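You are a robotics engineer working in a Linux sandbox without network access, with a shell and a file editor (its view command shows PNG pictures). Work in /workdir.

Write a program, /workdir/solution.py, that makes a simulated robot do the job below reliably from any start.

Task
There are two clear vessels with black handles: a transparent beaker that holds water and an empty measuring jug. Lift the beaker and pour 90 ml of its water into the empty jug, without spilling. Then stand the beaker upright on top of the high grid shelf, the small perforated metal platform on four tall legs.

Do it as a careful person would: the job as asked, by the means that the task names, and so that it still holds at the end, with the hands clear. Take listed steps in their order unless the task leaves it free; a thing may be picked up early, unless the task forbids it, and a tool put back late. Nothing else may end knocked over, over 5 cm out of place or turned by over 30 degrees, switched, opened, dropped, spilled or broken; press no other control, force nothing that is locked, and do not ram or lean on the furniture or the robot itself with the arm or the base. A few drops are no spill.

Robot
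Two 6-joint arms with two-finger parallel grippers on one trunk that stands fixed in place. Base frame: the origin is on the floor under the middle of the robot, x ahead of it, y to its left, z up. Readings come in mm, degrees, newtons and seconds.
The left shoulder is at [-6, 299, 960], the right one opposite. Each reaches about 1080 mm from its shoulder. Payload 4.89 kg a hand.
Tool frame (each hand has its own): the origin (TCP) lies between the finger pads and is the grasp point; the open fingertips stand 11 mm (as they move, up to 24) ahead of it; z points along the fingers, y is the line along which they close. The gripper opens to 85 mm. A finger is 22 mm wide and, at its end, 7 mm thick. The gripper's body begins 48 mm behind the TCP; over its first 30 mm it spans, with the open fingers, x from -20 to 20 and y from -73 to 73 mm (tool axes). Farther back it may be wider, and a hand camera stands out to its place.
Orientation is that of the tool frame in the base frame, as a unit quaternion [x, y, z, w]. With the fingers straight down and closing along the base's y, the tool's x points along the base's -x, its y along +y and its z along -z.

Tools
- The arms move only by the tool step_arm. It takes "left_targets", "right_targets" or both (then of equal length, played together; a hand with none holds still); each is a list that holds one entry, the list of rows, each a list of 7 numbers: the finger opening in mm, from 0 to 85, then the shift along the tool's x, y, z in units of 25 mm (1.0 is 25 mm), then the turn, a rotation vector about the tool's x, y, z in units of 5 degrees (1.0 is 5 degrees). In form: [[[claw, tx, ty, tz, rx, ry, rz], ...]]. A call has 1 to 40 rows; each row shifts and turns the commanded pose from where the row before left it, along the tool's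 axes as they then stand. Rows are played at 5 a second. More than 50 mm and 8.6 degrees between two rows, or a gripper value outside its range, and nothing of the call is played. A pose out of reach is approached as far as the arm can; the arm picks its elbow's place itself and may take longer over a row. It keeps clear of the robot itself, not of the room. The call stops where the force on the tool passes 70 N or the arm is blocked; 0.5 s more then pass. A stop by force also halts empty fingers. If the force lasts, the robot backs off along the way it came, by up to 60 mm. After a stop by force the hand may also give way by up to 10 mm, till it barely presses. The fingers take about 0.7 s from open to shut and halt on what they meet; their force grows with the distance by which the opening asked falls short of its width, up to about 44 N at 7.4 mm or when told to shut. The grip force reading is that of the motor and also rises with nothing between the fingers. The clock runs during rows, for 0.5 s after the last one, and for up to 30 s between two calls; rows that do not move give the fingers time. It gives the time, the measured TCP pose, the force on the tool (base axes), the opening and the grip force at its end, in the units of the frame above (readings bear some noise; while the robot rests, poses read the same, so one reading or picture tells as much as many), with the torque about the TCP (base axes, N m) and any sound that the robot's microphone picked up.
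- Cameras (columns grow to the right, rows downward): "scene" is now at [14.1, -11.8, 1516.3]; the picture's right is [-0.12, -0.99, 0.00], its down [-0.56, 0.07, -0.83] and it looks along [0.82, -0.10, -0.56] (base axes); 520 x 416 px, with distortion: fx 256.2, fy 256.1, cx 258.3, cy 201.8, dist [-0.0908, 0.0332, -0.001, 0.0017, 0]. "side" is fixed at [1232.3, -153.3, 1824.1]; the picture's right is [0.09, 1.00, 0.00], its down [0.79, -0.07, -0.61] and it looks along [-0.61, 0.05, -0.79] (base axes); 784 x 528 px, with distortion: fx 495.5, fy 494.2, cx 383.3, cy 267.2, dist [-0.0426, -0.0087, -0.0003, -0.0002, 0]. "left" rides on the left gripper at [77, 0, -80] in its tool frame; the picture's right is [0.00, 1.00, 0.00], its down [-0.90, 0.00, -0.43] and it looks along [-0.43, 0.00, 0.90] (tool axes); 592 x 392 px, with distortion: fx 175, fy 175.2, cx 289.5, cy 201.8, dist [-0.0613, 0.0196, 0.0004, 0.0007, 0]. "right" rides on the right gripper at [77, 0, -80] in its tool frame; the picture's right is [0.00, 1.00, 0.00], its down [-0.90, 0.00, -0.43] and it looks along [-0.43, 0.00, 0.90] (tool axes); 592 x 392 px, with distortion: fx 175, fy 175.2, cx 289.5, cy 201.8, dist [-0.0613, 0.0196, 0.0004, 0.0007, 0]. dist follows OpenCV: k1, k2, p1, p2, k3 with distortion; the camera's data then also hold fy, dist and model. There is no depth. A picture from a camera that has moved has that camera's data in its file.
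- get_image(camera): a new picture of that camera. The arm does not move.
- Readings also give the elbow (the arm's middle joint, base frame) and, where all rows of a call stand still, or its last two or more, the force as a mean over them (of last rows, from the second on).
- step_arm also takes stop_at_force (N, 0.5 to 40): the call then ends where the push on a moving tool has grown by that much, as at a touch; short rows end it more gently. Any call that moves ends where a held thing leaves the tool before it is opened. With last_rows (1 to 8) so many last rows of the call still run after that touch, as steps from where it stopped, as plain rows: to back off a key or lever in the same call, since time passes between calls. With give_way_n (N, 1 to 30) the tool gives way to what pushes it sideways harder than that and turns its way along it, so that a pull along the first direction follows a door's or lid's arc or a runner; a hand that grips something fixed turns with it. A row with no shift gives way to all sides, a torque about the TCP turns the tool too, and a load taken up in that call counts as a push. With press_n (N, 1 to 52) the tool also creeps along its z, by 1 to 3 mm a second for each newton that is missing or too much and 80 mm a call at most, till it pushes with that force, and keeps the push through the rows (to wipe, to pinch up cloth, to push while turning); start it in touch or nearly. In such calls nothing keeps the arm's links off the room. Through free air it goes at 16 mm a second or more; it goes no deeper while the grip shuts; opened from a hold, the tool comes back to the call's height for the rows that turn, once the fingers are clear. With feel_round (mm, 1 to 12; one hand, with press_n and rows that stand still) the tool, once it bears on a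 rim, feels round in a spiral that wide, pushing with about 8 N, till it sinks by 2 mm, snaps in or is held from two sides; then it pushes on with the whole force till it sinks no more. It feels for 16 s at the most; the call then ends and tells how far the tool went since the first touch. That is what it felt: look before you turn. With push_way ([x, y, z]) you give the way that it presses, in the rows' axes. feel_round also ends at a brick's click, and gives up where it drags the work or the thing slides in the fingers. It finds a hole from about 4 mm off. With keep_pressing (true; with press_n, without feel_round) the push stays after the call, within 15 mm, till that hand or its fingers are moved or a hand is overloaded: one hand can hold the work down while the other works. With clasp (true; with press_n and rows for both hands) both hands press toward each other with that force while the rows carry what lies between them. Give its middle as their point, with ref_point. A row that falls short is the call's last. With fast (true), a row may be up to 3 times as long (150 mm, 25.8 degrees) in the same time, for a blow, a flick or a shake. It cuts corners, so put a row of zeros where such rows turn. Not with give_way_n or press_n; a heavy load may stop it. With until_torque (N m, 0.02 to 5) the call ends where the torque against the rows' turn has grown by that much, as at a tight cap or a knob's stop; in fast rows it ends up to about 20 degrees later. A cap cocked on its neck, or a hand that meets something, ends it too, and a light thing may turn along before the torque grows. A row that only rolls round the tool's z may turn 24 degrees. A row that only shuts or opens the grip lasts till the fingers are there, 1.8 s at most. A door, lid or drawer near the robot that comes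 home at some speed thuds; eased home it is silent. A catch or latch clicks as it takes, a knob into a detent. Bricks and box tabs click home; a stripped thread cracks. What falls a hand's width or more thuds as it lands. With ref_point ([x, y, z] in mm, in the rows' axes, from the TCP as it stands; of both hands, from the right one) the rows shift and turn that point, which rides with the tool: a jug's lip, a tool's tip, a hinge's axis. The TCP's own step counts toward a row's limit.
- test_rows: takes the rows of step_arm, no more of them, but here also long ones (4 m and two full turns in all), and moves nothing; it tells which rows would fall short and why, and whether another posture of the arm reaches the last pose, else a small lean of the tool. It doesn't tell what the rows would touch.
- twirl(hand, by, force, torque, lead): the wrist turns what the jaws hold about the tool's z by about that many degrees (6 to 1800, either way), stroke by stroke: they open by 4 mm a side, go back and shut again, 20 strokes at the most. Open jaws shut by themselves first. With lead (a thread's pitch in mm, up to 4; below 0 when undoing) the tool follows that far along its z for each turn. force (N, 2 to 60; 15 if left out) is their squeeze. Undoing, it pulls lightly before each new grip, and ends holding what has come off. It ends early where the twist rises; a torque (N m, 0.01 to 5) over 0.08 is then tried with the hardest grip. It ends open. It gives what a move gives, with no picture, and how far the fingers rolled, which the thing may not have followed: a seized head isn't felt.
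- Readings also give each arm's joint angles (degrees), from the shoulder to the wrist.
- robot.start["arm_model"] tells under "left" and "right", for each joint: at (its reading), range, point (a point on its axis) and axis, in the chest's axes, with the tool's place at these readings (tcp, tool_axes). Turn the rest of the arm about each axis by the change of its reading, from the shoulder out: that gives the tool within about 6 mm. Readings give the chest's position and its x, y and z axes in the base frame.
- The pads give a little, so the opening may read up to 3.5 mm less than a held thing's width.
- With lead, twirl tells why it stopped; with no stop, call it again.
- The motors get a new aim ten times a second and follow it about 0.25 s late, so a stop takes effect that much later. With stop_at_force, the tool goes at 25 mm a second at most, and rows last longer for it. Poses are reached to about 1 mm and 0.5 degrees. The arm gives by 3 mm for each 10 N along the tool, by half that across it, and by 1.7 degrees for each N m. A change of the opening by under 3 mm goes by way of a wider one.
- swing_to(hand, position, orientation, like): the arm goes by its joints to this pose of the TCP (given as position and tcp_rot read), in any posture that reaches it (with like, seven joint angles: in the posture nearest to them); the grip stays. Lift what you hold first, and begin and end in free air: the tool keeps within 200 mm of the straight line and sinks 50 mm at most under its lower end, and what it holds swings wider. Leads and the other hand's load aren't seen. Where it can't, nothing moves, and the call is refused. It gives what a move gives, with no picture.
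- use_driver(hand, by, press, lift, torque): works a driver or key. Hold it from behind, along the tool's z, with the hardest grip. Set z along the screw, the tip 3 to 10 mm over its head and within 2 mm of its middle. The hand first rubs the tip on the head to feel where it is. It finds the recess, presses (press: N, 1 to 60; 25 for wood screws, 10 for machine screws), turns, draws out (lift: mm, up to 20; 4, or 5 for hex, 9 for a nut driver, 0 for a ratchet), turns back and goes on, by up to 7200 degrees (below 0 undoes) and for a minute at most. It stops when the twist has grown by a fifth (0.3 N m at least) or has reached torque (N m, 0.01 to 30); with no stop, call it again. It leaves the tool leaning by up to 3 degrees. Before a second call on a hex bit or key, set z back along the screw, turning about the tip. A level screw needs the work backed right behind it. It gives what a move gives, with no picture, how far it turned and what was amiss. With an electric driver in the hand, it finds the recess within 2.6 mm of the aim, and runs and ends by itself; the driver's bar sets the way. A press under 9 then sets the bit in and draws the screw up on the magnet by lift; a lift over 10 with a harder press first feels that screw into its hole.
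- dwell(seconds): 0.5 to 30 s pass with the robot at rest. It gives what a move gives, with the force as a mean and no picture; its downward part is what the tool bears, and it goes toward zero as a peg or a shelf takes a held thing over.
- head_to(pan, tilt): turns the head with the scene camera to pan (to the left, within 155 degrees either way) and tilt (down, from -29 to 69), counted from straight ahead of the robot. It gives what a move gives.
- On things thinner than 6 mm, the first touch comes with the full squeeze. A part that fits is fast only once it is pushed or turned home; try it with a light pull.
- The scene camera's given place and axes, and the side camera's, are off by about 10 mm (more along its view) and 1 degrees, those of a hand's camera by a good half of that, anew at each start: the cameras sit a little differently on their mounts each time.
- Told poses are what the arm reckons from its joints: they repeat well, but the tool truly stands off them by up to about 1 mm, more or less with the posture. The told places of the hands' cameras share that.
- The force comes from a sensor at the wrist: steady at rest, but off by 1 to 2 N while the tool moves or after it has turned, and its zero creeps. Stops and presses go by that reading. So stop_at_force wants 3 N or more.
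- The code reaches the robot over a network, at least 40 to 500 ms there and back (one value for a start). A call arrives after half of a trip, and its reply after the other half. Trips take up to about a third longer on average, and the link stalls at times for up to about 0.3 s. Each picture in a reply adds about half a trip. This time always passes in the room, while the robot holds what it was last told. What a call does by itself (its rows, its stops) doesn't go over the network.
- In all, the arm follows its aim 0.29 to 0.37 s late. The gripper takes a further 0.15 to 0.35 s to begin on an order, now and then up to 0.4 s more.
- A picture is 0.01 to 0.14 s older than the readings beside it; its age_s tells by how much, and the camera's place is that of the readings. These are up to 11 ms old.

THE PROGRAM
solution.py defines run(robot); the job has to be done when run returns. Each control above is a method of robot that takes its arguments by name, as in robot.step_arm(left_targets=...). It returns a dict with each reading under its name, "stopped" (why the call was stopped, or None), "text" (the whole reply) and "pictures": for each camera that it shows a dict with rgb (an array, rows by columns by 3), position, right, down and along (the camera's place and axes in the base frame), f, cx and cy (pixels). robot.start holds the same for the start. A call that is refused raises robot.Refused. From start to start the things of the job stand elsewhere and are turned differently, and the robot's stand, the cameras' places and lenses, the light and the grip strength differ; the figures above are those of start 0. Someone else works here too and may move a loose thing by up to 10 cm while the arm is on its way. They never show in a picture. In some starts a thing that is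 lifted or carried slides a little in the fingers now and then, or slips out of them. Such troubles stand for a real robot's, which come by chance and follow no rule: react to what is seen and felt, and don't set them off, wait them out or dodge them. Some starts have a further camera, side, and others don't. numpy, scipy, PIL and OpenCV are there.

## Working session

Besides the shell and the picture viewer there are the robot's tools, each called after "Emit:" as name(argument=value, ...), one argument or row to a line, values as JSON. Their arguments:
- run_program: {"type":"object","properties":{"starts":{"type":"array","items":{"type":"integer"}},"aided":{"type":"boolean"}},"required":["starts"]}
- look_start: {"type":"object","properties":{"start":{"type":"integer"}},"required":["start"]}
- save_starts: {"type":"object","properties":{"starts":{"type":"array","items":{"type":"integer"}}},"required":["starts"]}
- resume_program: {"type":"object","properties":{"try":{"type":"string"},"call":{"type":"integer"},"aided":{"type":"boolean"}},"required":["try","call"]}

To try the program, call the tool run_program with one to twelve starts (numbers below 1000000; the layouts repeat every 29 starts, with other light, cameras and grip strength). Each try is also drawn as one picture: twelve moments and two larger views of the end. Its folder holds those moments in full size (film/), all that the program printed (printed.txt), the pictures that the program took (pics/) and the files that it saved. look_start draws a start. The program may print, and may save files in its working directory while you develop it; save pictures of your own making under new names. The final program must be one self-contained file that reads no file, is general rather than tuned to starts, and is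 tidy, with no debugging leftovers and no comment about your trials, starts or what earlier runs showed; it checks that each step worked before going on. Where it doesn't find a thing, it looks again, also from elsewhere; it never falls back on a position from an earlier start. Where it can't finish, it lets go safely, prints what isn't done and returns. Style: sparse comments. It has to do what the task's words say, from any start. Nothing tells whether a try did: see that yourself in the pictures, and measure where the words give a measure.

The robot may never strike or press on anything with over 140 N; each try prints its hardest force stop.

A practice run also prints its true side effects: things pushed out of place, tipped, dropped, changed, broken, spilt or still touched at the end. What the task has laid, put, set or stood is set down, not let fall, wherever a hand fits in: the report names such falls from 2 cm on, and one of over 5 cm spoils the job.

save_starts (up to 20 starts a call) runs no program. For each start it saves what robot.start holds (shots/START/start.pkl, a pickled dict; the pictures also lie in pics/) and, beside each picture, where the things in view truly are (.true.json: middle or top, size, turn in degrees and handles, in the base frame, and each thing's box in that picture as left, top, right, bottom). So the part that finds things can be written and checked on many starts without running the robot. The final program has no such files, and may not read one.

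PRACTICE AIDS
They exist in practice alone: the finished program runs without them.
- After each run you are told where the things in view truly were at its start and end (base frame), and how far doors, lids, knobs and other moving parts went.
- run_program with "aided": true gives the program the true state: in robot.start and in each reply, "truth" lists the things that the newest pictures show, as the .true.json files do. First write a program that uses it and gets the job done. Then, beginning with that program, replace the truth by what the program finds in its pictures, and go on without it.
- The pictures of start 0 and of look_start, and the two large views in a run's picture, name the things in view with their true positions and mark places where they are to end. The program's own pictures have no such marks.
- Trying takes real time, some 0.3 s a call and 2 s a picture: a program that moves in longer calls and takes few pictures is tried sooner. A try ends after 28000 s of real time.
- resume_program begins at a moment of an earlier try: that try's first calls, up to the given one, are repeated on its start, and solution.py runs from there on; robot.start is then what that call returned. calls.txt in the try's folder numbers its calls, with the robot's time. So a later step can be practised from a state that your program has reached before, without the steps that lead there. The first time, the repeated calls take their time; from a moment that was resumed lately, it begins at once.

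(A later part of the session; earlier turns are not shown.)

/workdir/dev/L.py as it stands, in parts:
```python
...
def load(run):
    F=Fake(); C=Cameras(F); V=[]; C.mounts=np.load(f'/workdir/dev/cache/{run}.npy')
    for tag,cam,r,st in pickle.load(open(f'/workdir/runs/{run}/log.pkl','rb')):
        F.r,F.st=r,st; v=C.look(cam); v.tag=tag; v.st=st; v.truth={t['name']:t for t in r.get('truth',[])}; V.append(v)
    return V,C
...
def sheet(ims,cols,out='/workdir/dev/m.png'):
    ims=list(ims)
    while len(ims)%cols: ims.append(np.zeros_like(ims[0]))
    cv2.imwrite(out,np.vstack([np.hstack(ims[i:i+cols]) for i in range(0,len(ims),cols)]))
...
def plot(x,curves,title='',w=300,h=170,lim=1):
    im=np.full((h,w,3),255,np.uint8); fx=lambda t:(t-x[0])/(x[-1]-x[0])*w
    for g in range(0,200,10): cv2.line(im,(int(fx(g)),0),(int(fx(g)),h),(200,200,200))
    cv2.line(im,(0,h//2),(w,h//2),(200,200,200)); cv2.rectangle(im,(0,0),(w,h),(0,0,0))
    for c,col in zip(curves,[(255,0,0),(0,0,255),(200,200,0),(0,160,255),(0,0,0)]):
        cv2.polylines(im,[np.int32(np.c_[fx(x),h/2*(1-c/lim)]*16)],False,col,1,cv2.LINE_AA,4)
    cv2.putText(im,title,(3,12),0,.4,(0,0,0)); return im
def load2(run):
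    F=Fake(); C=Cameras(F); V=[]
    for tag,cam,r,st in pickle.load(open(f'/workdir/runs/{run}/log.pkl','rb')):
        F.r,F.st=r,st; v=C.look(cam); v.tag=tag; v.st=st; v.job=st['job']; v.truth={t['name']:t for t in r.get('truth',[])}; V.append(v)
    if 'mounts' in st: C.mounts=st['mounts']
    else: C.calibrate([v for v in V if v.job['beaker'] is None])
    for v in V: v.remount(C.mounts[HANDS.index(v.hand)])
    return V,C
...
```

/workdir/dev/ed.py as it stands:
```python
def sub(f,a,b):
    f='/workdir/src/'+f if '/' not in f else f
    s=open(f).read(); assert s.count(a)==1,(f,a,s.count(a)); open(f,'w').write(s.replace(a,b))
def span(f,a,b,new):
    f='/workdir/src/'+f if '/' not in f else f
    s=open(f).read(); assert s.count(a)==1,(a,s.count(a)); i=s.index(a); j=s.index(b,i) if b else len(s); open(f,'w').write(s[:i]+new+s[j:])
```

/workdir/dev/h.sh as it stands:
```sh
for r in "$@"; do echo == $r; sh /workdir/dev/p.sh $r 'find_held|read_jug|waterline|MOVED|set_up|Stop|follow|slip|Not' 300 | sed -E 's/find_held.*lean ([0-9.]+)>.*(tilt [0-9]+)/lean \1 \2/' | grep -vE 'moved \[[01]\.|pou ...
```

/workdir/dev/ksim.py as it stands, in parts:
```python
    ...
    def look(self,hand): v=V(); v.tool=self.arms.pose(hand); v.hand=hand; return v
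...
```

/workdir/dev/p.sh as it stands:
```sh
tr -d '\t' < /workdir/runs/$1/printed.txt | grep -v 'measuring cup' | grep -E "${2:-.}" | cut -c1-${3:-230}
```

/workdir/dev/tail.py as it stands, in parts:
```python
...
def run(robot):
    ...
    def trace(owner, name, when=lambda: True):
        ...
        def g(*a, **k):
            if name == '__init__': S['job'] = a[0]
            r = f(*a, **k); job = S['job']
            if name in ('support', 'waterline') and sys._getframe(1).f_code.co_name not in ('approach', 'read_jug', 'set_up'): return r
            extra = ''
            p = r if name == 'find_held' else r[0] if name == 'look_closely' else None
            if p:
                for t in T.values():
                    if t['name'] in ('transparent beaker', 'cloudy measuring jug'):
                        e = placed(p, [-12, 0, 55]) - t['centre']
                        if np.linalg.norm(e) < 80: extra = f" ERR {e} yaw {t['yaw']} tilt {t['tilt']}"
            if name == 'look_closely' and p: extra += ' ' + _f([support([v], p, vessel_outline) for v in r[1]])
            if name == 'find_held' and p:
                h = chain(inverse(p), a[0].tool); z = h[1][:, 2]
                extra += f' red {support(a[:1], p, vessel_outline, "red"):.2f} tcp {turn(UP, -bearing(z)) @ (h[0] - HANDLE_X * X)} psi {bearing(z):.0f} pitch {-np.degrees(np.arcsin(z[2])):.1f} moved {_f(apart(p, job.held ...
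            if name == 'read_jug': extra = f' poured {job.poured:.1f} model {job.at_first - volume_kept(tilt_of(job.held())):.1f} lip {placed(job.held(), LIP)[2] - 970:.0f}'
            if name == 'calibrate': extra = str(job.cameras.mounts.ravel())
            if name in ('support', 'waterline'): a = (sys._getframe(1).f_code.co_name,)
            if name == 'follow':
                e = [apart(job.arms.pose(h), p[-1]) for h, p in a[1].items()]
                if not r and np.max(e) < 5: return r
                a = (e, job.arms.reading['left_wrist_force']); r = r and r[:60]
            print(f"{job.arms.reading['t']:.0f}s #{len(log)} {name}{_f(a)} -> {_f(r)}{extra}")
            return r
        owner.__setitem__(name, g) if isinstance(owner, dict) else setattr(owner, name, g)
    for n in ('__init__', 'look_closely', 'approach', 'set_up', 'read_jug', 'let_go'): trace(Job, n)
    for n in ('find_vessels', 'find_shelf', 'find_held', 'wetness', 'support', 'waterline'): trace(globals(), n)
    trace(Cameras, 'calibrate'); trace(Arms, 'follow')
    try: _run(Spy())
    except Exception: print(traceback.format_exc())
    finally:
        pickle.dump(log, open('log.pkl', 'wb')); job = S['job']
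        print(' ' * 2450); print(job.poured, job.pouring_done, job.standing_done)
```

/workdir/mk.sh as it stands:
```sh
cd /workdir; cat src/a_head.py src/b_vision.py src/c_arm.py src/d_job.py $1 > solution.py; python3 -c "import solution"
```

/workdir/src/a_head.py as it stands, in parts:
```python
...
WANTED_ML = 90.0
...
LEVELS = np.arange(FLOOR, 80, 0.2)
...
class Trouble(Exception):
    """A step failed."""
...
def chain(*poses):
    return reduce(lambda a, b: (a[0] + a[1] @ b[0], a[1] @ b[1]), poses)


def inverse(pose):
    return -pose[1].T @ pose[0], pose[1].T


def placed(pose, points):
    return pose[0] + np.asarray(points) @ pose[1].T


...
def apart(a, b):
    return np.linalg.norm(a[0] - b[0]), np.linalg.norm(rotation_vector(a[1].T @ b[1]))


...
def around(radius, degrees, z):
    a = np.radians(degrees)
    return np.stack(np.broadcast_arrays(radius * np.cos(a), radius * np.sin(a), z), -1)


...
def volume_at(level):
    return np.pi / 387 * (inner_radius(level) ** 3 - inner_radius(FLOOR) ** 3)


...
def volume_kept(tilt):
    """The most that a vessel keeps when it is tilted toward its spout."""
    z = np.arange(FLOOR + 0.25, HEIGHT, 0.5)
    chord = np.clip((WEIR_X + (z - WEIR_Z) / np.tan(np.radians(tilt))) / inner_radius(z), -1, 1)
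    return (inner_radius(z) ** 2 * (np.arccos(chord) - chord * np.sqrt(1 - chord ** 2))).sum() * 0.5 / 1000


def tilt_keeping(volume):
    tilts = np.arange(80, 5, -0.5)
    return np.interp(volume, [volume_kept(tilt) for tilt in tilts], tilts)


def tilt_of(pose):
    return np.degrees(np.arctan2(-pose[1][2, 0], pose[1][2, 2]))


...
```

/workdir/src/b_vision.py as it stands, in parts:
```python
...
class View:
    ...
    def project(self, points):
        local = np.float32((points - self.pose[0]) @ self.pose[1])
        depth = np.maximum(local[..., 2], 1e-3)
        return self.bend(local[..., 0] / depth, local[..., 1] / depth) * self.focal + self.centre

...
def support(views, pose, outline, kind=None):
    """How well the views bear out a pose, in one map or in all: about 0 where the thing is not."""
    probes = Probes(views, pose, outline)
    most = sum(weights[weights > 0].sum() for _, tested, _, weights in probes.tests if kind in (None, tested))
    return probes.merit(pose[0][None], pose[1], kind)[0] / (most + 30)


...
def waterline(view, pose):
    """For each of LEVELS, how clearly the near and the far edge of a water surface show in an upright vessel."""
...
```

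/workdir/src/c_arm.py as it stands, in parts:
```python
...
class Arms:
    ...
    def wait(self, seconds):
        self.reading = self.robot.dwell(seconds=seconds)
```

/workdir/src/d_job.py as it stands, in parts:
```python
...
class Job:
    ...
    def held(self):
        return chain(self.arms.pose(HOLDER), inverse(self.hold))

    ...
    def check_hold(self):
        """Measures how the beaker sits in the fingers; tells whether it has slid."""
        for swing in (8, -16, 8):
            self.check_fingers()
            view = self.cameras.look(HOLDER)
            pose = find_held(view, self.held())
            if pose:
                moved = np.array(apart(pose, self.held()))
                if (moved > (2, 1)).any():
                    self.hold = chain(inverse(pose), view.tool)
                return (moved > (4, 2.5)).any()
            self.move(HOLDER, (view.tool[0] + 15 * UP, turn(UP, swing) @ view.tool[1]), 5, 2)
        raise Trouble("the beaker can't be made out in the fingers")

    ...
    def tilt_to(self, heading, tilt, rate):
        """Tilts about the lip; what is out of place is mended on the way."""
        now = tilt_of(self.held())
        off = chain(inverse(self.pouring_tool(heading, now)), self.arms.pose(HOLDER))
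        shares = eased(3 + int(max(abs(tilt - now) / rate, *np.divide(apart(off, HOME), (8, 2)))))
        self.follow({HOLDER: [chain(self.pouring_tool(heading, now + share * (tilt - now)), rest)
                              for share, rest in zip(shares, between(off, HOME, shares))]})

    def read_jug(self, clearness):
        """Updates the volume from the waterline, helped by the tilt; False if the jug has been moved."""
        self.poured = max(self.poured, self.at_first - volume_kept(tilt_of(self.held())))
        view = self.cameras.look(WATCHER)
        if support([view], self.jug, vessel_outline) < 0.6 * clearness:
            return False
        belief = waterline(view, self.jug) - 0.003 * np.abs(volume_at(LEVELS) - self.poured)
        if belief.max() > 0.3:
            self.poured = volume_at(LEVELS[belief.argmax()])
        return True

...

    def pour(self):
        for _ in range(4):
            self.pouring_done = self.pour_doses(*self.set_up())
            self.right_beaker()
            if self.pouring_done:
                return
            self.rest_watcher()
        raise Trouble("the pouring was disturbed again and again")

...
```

```bash
cd /workdir/dev; cat > t11.py <<'E'
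from L import *
ims=[]
for run in sys.argv[1:]:
    V,C=load2(run)
    for v in [v for v in V if 'read_jug' in v.tag][-3:]:
        j=v.job['jug']; w=waterline(v,j); c=v.project(placed(j,[[0,0,20]]))[0]; k=4.6
        M=np.float32([[-k,0,230+k*c[0]],[0,-k,130+k*c[1]]])
        im=cv2.warpAffine(np.ascontiguousarray(v.rgb[...,::-1]),M,(460,280),flags=cv2.INTER_CUBIC)
        m=volume_at(LEVELS)<150
        ims.append(np.vstack([im,plot(volume_at(LEVELS)[m],[w[m]],f"{run} {v.tag} t={v.st['t']:.1f} {volume_at(LEVELS[w.argmax()]):.1f}",460,90)]))
sheet(ims,3)
E
python3 t11.py 011_start4 011_start15 011_start2; grep -n "" ../runs/011_start4/calls.txt | sed -n 68,86p
```

```text
68:68 148.0 s step_arm
69:69 151.6 s dwell
70:70 151.7 s get_image
71:71 154.5 s get_image
72:72 157.0 s step_arm
73:73 160.6 s dwell
74:74 160.7 s get_image
75:75 163.3 s get_image
76:76 165.5 s step_arm
77:77 169.1 s dwell
78:78 169.2 s get_image
79:79 171.2 s get_image
80:80 173.5 s step_arm
81:81 173.6 s get_image
82:82 179.4 s step_arm
83:83 184.7 s step_arm
84:84 184.8 s get_image
85:85 186.8 s step_arm
86:86 186.9 s get_image
```

View /workdir/dev/m.png

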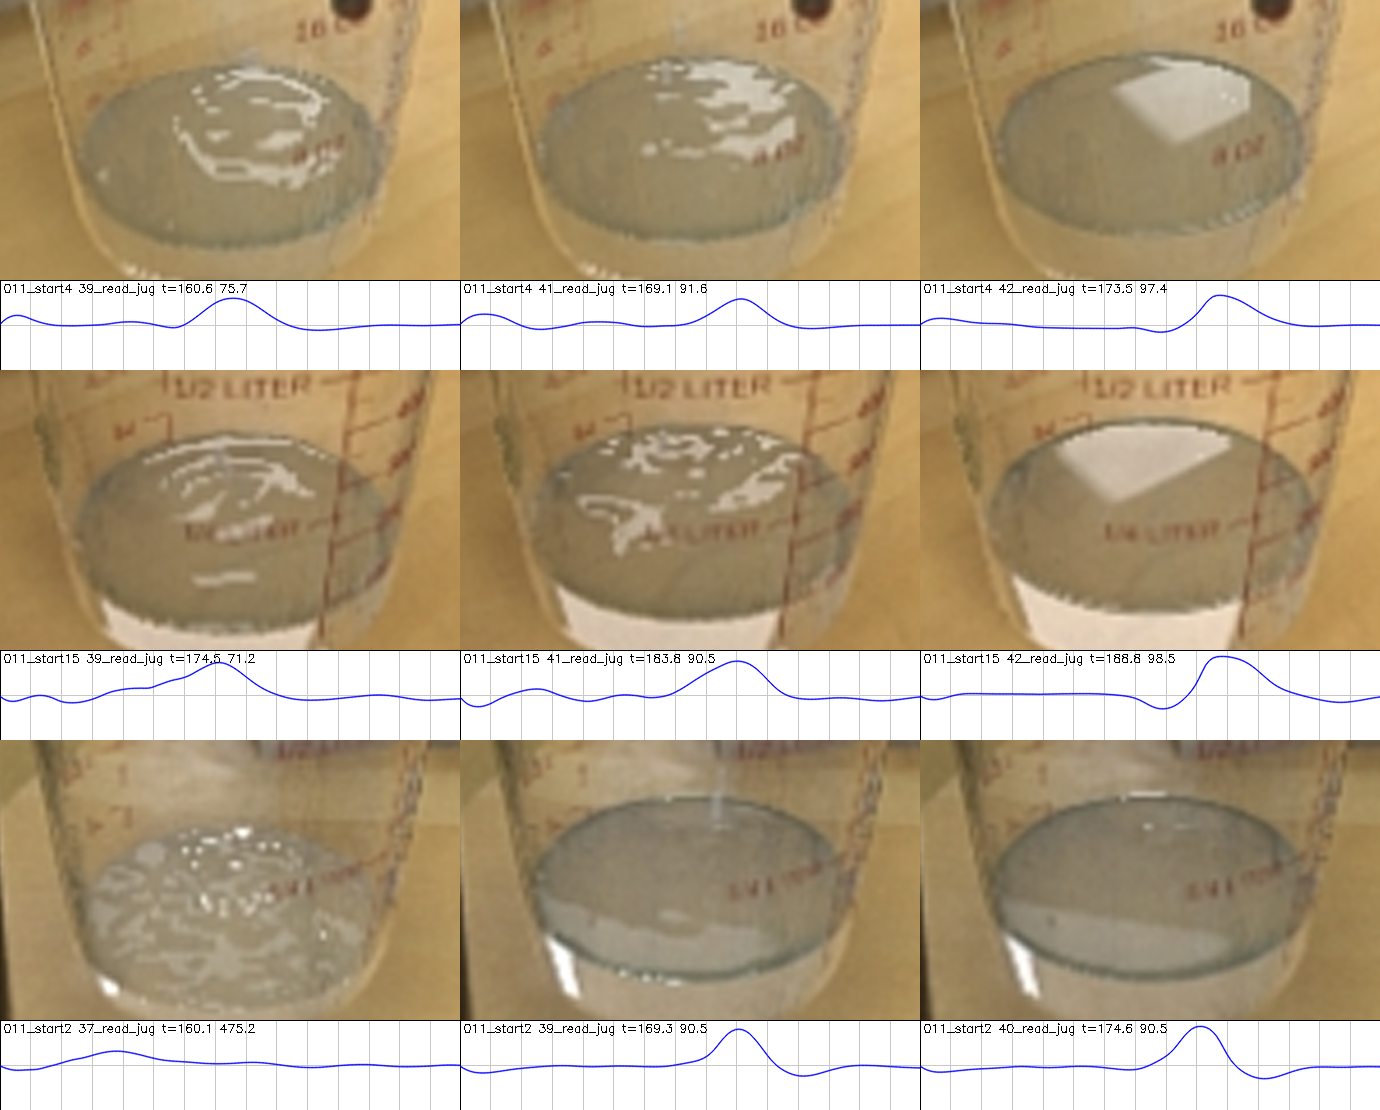

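```bash
cd /workdir/dev && python3 - <<'E'
from ed import *
F='d_job.py'
span(F,'    def read_jug(self','    def pour(self','''    def read_jug(self, clearness, expected):
        """Updates the volume from the waterline; False if the jug has been moved."""
        view = self.cameras.look(WATCHER)
        in_place = support([view], self.jug, vessel_outline) > 0.6 * clearness
        belief = waterline(view, self.jug) - 0.003 * np.abs(volume_at(LEVELS) - expected)
        self.poured = volume_at(LEVELS[belief.argmax()]) if in_place and belief.max() > 0.3 else expected
        return in_place

    def dose(self, heading, left, amount):
        """Tilts till that much runs out, and back; gives how much the beaker should have kept."""
        self.tilt_to(heading, tilt_keeping(left) - 1.5, 2)
        if not self.check_hold():
            self.tilt_to(heading, tilt_keeping(left - amount), 1.5)
            self.arms.wait(3.0)
        tilt = tilt_of(self.held())
        self.tilt_to(heading, tilt - 6, 3)
        self.arms.wait(2.0)
        return min(left, volume_kept(tilt))

    def pour_doses(self, heading, clearness):
        """False if the jug was moved, or the beaker sagged badly, before the jug had its fill."""
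        planned, left = self.hold, self.at_most - self.poured
        for most in (20, 60):
            self.tilt_to(heading, min(most, tilt_keeping(left) - 6), 3)
            self.check_hold()
        in_place = self.read_jug(clearness, self.poured)
        for _ in range(15):
            before, missing = self.poured, WANTED_ML - self.poured
            if in_place and (missing < 3.5 or left < 3):
                return True
            if not in_place or apart(planned, self.hold)[1] > 15:
                return False
            kept = self.dose(heading, left, min(55, missing + 1 if missing < 22 else missing - 15))
            slid = self.check_hold()
            in_place = self.read_jug(clearness, max(before, self.at_first - kept))
            left = left - (self.poured - before) if slid else kept
        raise Trouble("the pouring did not come to an end")

''')
sub(F,'''                moved = np.array(apart(pose, self.held()))
                if (moved > (2, 1)).any():
                    self.hold = chain(inverse(pose), view.tool)
                return (moved > (4, 2.5)).any()
''','''                slid = np.greater(apart(pose, self.held()), (3, 1.6)).any()
                if slid or not self.poured:
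                    self.hold = chain(inverse(pose), view.tool)
                return slid
''')
T='/workdir/dev/tail.py'
sub(T," model {job.at_first - volume_kept(tilt_of(job.held())):.1f}","")
sub(T,"'read_jug', 'let_go'","'read_jug', 'dose', 'let_go'")
sub(T,"print(' ' * 2450)","print('\\t' * 2450)")
E
sed -i 's/read_jug|waterline/ read_jug|waterline|dose/' h.sh; python3 ksim.py 'range(3)' 1 1; cd ..; sh mk.sh dev/tail.py
```

```text
0 [770. 208.] 218s arms 60(right_b) conv 71(set_up) elbow 11(lift) fold 55(set_up) jug 33(right_b) lip -75 rate -13(survey) shelf 40(let_go) |  92 ml. 
1 [727. 277.] 221s arms 60(right_b) conv 89(rest_wa) elbow 30(survey) fold 46(set_up) jug 30(right_b) lip -75 rate -13(survey) shelf 40(let_go) |  92 ml. 
2 [617. 352.] 222s arms 51(right_b) conv 98(set_up) elbow 19(look_fr) fold 40(look_fr) jug 28(set_up) lip -74 rate -13(look_fr) shelf 40(let_go) |  92 ml. 
```

Emit:
run_program(
  starts=[4,15,6,9,12,14],
  aided=true,
)

```text
start 4: the program ran to its end; ended at 180 s after 73 calls; force stops 0; side effects: beaker tipped; spilled 150 ml or g; something was spilt; picture: runs/012_start4/film.png
truly, at the start (base frame, mm): transparent beaker middle [943.0, -81.0, 946.0], turned -113.0 degrees; cloudy measuring jug middle [727.0, 285.0, 915.0], turned -156.0 degrees; high grid shelf top [631.0, -302.0, 1041.0], turned 0.0 degrees
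truly, at the end (base frame, mm): transparent beaker middle [353.0, -168.0, 72.0], turned 178.0 degrees; cloudy measuring jug middle [727.0, 285.0, 915.0], turned -156.0 degrees; high grid shelf top [631.0, -302.0, 1041.0], turned 0.0 degrees; measuring cup middle [691.0, 83.0, 877.0], turned 103.0 degrees
truly, parts that move: wax paper box lid turns from 0 (shut) to 130 (open) degrees: 18.6 at the start, 18.6 to 18.6 on the way, 18.6 at the end; upright clamp handle slides from 0 (shut) to -43 (open) mm: 0 at the start, 0 to 0 on the way, 0 at the end; upright clamp screw turns from 0 (shut) to 3700 (open) degrees: 7.3 at the start, 7.3 to 7.3 on the way, 7.3 at the end; upright clamp pad slides from -58 (shut) to 42 (open) mm: 0.1 at the start, 0.1 to 0.1 on the way, 0.1 at the end
tanding the beaker on the shelf.
																																																																																																																																																																																																																																																																																																																																																																																																																																																																																																																																																																																																																																																																																																																																																																																																																																																																																																																																																																																																																																																																																																																																																																																																																																																																																																																																																																																																																																																																																																																																																																																																																															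																																																																																																																																																																																																																																																																																																																																																																																																																																																																																																																																																																																																																																																																																																																																																																																																																																																																																																																			
0.0 False False

start 15: the program ran to its end; ended at 289 s after 117 calls; force stops 0; side effects: none; picture: runs/012_start15/film.png
truly, at the start (base frame, mm): transparent beaker middle [943.0, -181.0, 946.0], turned -113.0 degrees; cloudy measuring jug middle [679.0, 159.0, 915.0], turned -3.0 degrees; high grid shelf top [631.0, -402.0, 1041.0], turned 0.0 degrees
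truly, at the end (base frame, mm): transparent beaker middle [638.0, -391.0, 1096.0], turned -127.0 degrees; cloudy measuring jug middle [679.0, 159.0, 915.0], turned -3.0 degrees; high grid shelf top [631.0, -402.0, 1041.0], turned 0.0 degrees
truly, parts that move: wax paper box lid turns from 0 (shut) to 130 (open) degrees: 18.6 at the start, 18.6 to 18.6 on the way, 18.6 at the end; upright clamp handle slides from 0 (shut) to -43 (open) mm: 0 at the start, 0 to 0 on the way, 0 at the end; upright clamp screw turns from 0 (shut) to 3700 (open) degrees: 7.3 at the start, 7.3 to 7.3 on the way, 7.3 at the end; upright clamp pad slides from -58 (shut) to 42 (open) mm: 0.1 at the start, 0.1 to 0.1 on the way, 0.1 at the end
g holds about 92 ml.
																																																																																																																																																																																																																																																																																																																																																																																																																																																																																																																																																																																																																																																																																																																																																																																																																																																																																																																																																																																																																																																																																																																																																																																																																																																																																																																																																																																																																																																																																																																																																																																																																																																																																																											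																																																																																																																																																																																																																																																																																																																																																																																																																																																																																																																																																																																																																																																																																																																																																																																																																																							
91.62530165242214 True True

start 6: the program ran to its end; ended at 265 s after 117 calls; force stops 0; side effects: none; picture: runs/012_start6/film.png
truly, at the start (base frame, mm): transparent beaker middle [943.0, -131.0, 946.0], turned -113.0 degrees; cloudy measuring jug middle [778.0, 231.0, 915.0], turned -125.0 degrees; high grid shelf top [631.0, -352.0, 1041.0], turned 0.0 degrees
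truly, at the end (base frame, mm): transparent beaker middle [637.0, -342.0, 1096.0], turned -126.0 degrees; cloudy measuring jug middle [778.0, 231.0, 915.0], turned -125.0 degrees; high grid shelf top [631.0, -352.0, 1041.0], turned 0.0 degrees
truly, parts that move: wax paper box lid turns from 0 (shut) to 130 (open) degrees: 18.6 at the start, 18.6 to 18.6 on the way, 18.6 at the end; upright clamp handle slides from 0 (shut) to -43 (open) mm: 0 at the start, 0 to 0 on the way, 0 at the end; upright clamp screw turns from 0 (shut) to 3700 (open) degrees: 7.3 at the start, 7.3 to 7.3 on the way, 7.3 at the end; upright clamp pad slides from -58 (shut) to 42 (open) mm: 0.1 at the start, 0.1 to 0.1 on the way, 0.1 at the end
g holds about 93 ml.
																																																																																																																																																																																																																																																																																																																																																																																																																																																																																																																																																																																																																																																																																																																																																																																																																																																																																																																																																																																																																																																																																																																																																																																																																																																																																																																																																																																																																																																																																																																																																																																																																																																																																																									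																																																																																																																																																																																																																																																																																																																																																																																																																																																																																																																																																																																																																																																																																																																																																																																																																																									
92.77399333013979 True True

start 9: the program ran to its end; ended at 311 s after 117 calls; force stops 0; side effects: none; picture: runs/012_start9/film.png
truly, at the start (base frame, mm): transparent beaker middle [943.0, -131.0, 946.0], turned -113.0 degrees; cloudy measuring jug middle [750.0, 243.0, 915.0], turned -115.0 degrees; high grid shelf top [631.0, -352.0, 1041.0], turned 0.0 degrees
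truly, at the end (base frame, mm): transparent beaker middle [638.0, -343.0, 1096.0], turned -126.0 degrees; cloudy measuring jug middle [750.0, 243.0, 915.0], turned -115.0 degrees; high grid shelf top [631.0, -352.0, 1041.0], turned 0.0 degrees
truly, parts that move: wax paper box lid turns from 0 (shut) to 130 (open) degrees: 18.6 at the start, 18.6 to 18.6 on the way, 18.6 at the end; upright clamp handle slides from 0 (shut) to -43 (open) mm: 0 at the start, 0 to 0 on the way, 0 at the end; upright clamp screw turns from 0 (shut) to 3700 (open) degrees: 7.3 at the start, 7.3 to 7.3 on the way, 7.3 at the end; upright clamp pad slides from -58 (shut) to 42 (open) mm: 0.1 at the start, 0.1 to 0.1 on the way, 0.1 at the end
g holds about 92 ml.
																																																																																																																																																																																																																																																																																																																																																																																																																																																																																																																																																																																																																																																																																																																																																																																																																																																																																																																																																																																																																																																																																																																																																																																																																																																																																																																																																																																																																																																																																																																																																																																																																																																																																																									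																																																																																																																																																																																																																																																																																																																																																																																																																																																																																																																																																																																																																																																																																																																																																																																																																																									
91.62530165242214 True True

start 12: the program ran to its end; ended at 274 s after 117 calls; force stops 0; side effects: none; picture: runs/012_start12/film.png
truly, at the start (base frame, mm): transparent beaker middle [943.0, -131.0, 946.0], turned -113.0 degrees; cloudy measuring jug middle [762.0, 239.0, 915.0], turned 172.0 degrees; high grid shelf top [631.0, -352.0, 1041.0], turned 0.0 degrees
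truly, at the end (base frame, mm): transparent beaker middle [638.0, -341.0, 1096.0], turned -126.0 degrees; cloudy measuring jug middle [762.0, 239.0, 915.0], turned 172.0 degrees; high grid shelf top [631.0, -352.0, 1041.0], turned 0.0 degrees
truly, parts that move: wax paper box lid turns from 0 (shut) to 130 (open) degrees: 18.6 at the start, 18.6 to 18.6 on the way, 18.6 at the end; upright clamp handle slides from 0 (shut) to -43 (open) mm: 0 at the start, 0 to 0 on the way, 0 at the end; upright clamp screw turns from 0 (shut) to 3700 (open) degrees: 7.3 at the start, 7.3 to 7.3 on the way, 7.3 at the end; upright clamp pad slides from -58 (shut) to 42 (open) mm: 0.1 at the start, 0.1 to 0.1 on the way, 0.1 at the end
g holds about 92 ml.
																																																																																																																																																																																																																																																																																																																																																																																																																																																																																																																																																																																																																																																																																																																																																																																																																																																																																																																																																																																																																																																																																																																																																																																																																																																																																																																																																																																																																																																																																																																																																																																																																																																																																																										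																																																																																																																																																																																																																																																																																																																																																																																																																																																																																																																																																																																																																																																																																																																																																																																																																																								
91.62530165242214 True True

start 14: the program ran to its end; ended at 306 s after 117 calls; force stops 0; side effects: none; picture: runs/012_start14/film.png
truly, at the start (base frame, mm): transparent beaker middle [943.0, -131.0, 946.0], turned -113.0 degrees; cloudy measuring jug middle [728.0, 258.0, 915.0], turned 10.0 degrees; high grid shelf top [631.0, -352.0, 1041.0], turned 0.0 degrees
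truly, at the end (base frame, mm): transparent beaker middle [638.0, -340.0, 1096.0], turned -126.0 degrees; cloudy measuring jug middle [728.0, 258.0, 915.0], turned 10.0 degrees; high grid shelf top [631.0, -352.0, 1041.0], turned 0.0 degrees
truly, parts that move: wax paper box lid turns from 0 (shut) to 130 (open) degrees: 18.6 at the start, 18.6 to 18.6 on the way, 18.6 at the end; upright clamp handle slides from 0 (shut) to -43 (open) mm: 0 at the start, 0 to 0 on the way, 0 at the end; upright clamp screw turns from 0 (shut) to 3700 (open) degrees: 7.3 at the start, 7.3 to 7.3 on the way, 7.3 at the end; upright clamp pad slides from -58 (shut) to 42 (open) mm: 0.1 at the start, 0.1 to 0.1 on the way, 0.1 at the end
g holds about 89 ml.
																																																																																																																																																																																																																																																																																																																																																																																																																																																																																																																																																																																																																																																																																																																																																																																																																																																																																																																																																																																																																																																																																																																																																																																																																																																																																																																																																																																																																																																																																																																																																																																																																																																																																																											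																																																																																																																																																																																																																																																																																																																																																																																																																																																																																																																																																																																																																																																																																																																																																																																																																																							
89.33207495397298 True True
```

```bash
cd /workdir; sh dev/p.sh 012_start4 . 330 | tail -n +13; sed -n 42,60p runs/012_start4/calls.txt; ls runs/012_start4/pics | grep png | sed -n 24,36p; sh dev/h.sh 012_start15 012_start6 012_start9 012_start12 012_start14 | grep -v -E 'waterline|set_up|follow'
```

```text
72s #21 support[approach] -> 0.32
76s #22 support[approach] -> 0.32
79s #23 support[approach] -> 0.33
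84s #23 approach[, <[-87.2  -3.3  68.3] yaw -117.0 lean 132.0>] -> True
90s #24 find_held[] -> <[935.  -89.5 950.2] yaw -114.0 lean 0.6> ERR [-0.  -0.1 -0.7] yaw -113.0 tilt 0 red 0.28 tcp [-5.  -0.6 68.7] psi 63 pitch 41.3 moved [0.26, 0.32] w 17.6
96s #25 find_held[] -> <[910.2 -34.4 953.2] yaw -96.9 lean 43.0> ERR [ 1.  -1.6 -1.1] yaw -96.0 tilt 43 red 0.21 tcp [-13.6  -0.5  75.7] psi 37 pitch -1.1 moved [60.12, 49.38] w 17.6
105s #26 find_held[] -> <[ 823.3  -18.7 1153.9] yaw -109.2 lean 4.2> ERR [ 1.3 -2.3  1.5] yaw -108.0 tilt 5 red 0.12 tcp [-14.6  -0.9  74.5] psi 32 pitch -5.3 moved [7.79, 6.40] w 17.6
117s #27 find_held[] -> <[ 548.5  352.5 1194.1] yaw -24.4 lean 7.9> ERR [ 6.3 -1.5  1.1] yaw -21.0 tilt 7 red 0.12 tcp [-19.5  -0.4  70.7] psi 33 pitch -13.1 moved [10.54, 7.89] w 17.6
124s #28 find_held[] -> <[ 543.7  325.2 1235.4] yaw -14.8 lean 0.6> ERR [ 5.5 -1.2  1.5] yaw -12.0 tilt 1 red 0.16 tcp [-18.5   0.3  70.8] psi 33 pitch -13.4 moved [1.67, 0.41] w 17.6
140s #32 find_vessels[4v, [714.9 281.  924.6], [200, 200, 90], 0.10] -> [<[715.3 282.9 857.8] yaw -156.0 lean 0.0>]
140s #32 look_closely[, right, [714.9 281.  859.6], 76.93] -> [<[715.3 282.9 857.8] yaw -155.9 lean 0.0>, 4v] ERR [-0.8  2.8 -2.2] yaw -156.0 tilt 0 [0.21, 0.21, 0.33, 0.26]
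145s #33 support[set_up] -> 0.27
145s #33 set_up[] -> [-14.63, 0.27]
Stopped: row 12 steps farther than a row can; nothing moved
172s #33 follow[[[62.07, 0.50]], [1.00, -0.30, 0.30]] -> stopped in row 21 (left hand): the force on the tool changed
180s #33 let_go[] -> None
The jug holds about 0 ml.
Not done: pouring 90 ml into the jug.
Not done: standing the beaker on the shelf.
0.0 False False
42 84.1 s step_arm
43 86.1 s step_arm
44 89.7 s step_arm
45 89.8 s get_image
46 95.6 s step_arm
47 95.7 s get_image
48 104.8 s step_arm
49 104.9 s get_image
50 116.8 s step_arm
51 116.9 s get_image
52 120.8 s step_arm
53 123.5 s step_arm
54 123.7 s get_image
55 133.0 s step_arm
56 133.1 s get_image
57 135.2 s step_arm
58 135.3 s get_image
59 138.0 s step_arm
60 138.1 s get_image
043_left.png
046_left.png
048_left.png
051_left.png
056_left.png
059_left.png
062_left.png
065_left.png
069_left.png
072_right.png
074_right.png
076_right.png
079_right.png
== 012_start15
158s #34 lean 48.8 tilt 49 red 0.25 tcp [-6.5 -0.3 67.3] psi 64 pitch 33.8 moved [3.97, 3.09] w 17.5
178s #36 dose[, -84.66, 163.34, 55] -> 107.69
178s #38 read_jug[, 0.33, 40.65] -> True poured 41.4 lip 44
197s #39 dose[, -84.66, 107.69, 33.64] -> 73.96
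197s #41 read_jug[, 0.33, 74.38] -> True poured 77.9 lip 40
217s #42 dose[, -84.66, 73.96, 13.05] -> 59.18
217s #44 read_jug[, 0.33, 89.17] -> True poured 91.6 lip 39
239s #48 lean 1.9 tilt 2 red 0.29 tcp [-7.  -0.8 67.8] psi 63 pitch 32.0 moved [2.72, 1.89] w 17.5
253s #49 lean 3.9 tilt 4 red 0.29 tcp [-7.4 -1.3 68.9] psi 63 pitch 28.1 moved [5.42, 3.94] w 17.5
== 012_start6
162s #36 dose[, -87.46, 164.56, 55] -> 111.38
162s #38 read_jug[, 0.13, 38.18] -> True poured 44.6 lip 44
180s #39 dose[, -87.46, 111.38, 30.38] -> 79.17
180s #41 read_jug[, 0.13, 70.39] -> True poured 74.6 lip 39
198s #42 dose[, -87.46, 79.17, 16.44] -> 62.14
198s #44 read_jug[, 0.13, 87.41] -> True poured 92.8 lip 35
== 012_start9
190s #36 dose[, -87.54, 163.34, 55] -> 109.16
190s #38 read_jug[, 0.17, 39.18] -> True poured 43.5 lip 57
211s #39 dose[, -87.54, 109.16, 31.47] -> 76.77
211s #41 read_jug[, 0.17, 71.57] -> True poured 72.3 lip 50
232s #42 dose[, -87.54, 76.77, 18.69] -> 59.27
232s #44 read_jug[, 0.17, 89.07] -> True poured 91.6 lip 47
== 012_start12
168s #36 dose[, -86.92, 164.56, 55] -> 112.74
168s #38 read_jug[, 0.24, 36.82] -> True poured 47.9 lip 45
186s #39 dose[, -86.92, 112.74, 27.10] -> 86.34
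186s #41 read_jug[, 0.24, 63.22] -> True poured 70.1 lip 42
204s #42 dose[, -86.92, 86.34, 20.94] -> 64.38
204s #44 read_jug[, 0.24, 85.18] -> True poured 91.6 lip 39
== 012_start14
130s #27 lean 2.7 tilt 2 red 0.26 tcp [-4.1  0.6 68.2] psi 63 pitch 39.0 moved [3.57, 2.89] w 17.5
159s #33 lean 21.7 tilt 22 red 0.25 tcp [-4.3  0.8 69.1] psi 63 pitch 34.8 moved [4.93, 4.26] w 17.5
187s #36 dose[, -86.29, 163.34, 55] -> 107.83
187s #38 read_jug[, 0.24, 40.52] -> True poured 49.0 lip 42
208s #39 dose[, -86.29, 107.83, 26.01] -> 80.92
208s #41 read_jug[, 0.24, 67.42] -> True poured 77.9 lip 38
228s #42 dose[, -86.29, 80.92, 13.05] -> 66.20
228s #44 read_jug[, 0.24, 82.14] -> True poured 89.3 lip 36
252s #48 lean 2.3 tilt 2 red 0.27 tcp [-6.3  0.  69.9] psi 64 pitch 32.3 moved [3.94, 2.31] w 17.5
```

View /workdir/runs/012_start4/film.png

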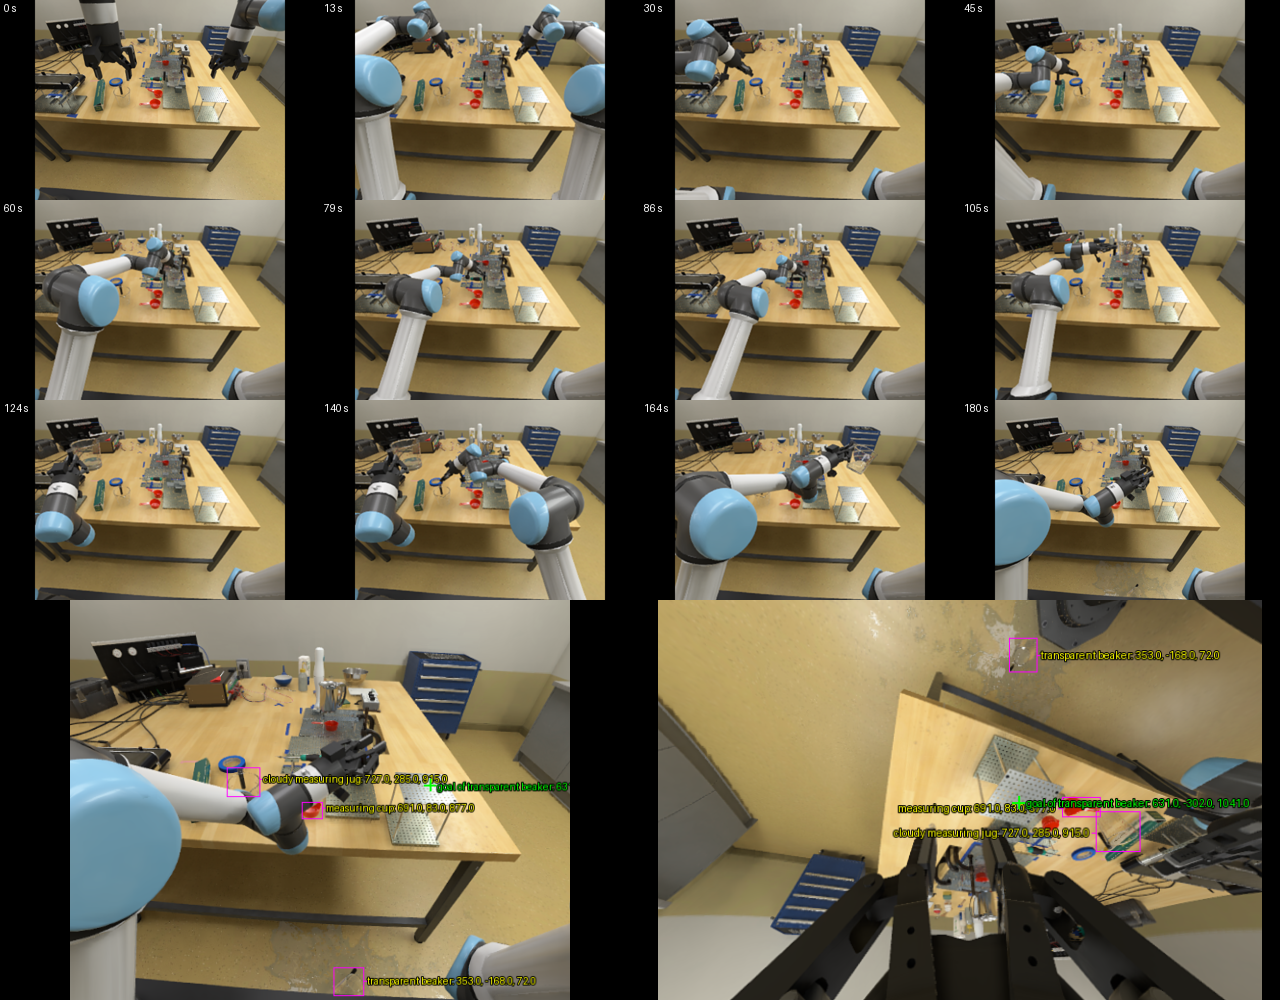

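```bash
cd /workdir/dev; cat > t12.py <<'E'
from L import *
V,C=load2('012_start6'); ims=[]
b=V[23].job['beaker']
for i in (17,19,20,23,24,25):
    v=V[i]; s=np.linspace(130,-130,440); P=b[0]+np.stack(np.broadcast_arrays(s[:,None],s[None],0),-1)
    im=cv2.remap(np.ascontiguousarray(v.rgb[...,::-1]),v.project(P),None,cv2.INTER_CUBIC)
    cv2.circle(im,(220,220),int(42*440/260),(0,0,255),1); d=around(42*440/260,-50,0); cv2.circle(im,(int(220-d[1]),int(220-d[0])),4,(0,255,0),-1)
    cv2.putText(im,v.tag,(3,13),0,.45,(0,255,255),1); ims.append(im)
sheet(ims,3)
E
python3 t12.py; python3 - <<'E'
import json,glob
T={}
for f in glob.glob('/workdir/shots/6/pics/*.true.json'):
    d=json.load(open(f)); d=d if isinstance(d,list) else d.get('things',d)
    for t in d: T[t['name'],str(t.get('centre',t.get('top')))]=t
for t in T.values(): print({k:v for k,v in t.items() if k!='box'})
E
```

```text
{'name': 'transparent beaker', 'centre': [943.0, -131.0, 946.0], 'size': [169.0, 113.0, 110.0], 'yaw': -113.0, 'tilt': 0, 'foot_top_z': [891.0, 1001.0], 'handles': [[971.0, -63.0, 959.0]]}
{'name': 'cloudy measuring jug', 'centre': [778.0, 231.0, 915.0], 'size': [169.0, 113.0, 110.0], 'yaw': -125.0, 'tilt': 0, 'foot_top_z': [860.0, 970.0], 'handles': [[819.0, 291.0, 928.0]]}
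{'name': 'high grid shelf', 'top': [631.0, -352.0, 1041.0], 'size': [152.0, 152.0], 'yaw': 0.0}
```

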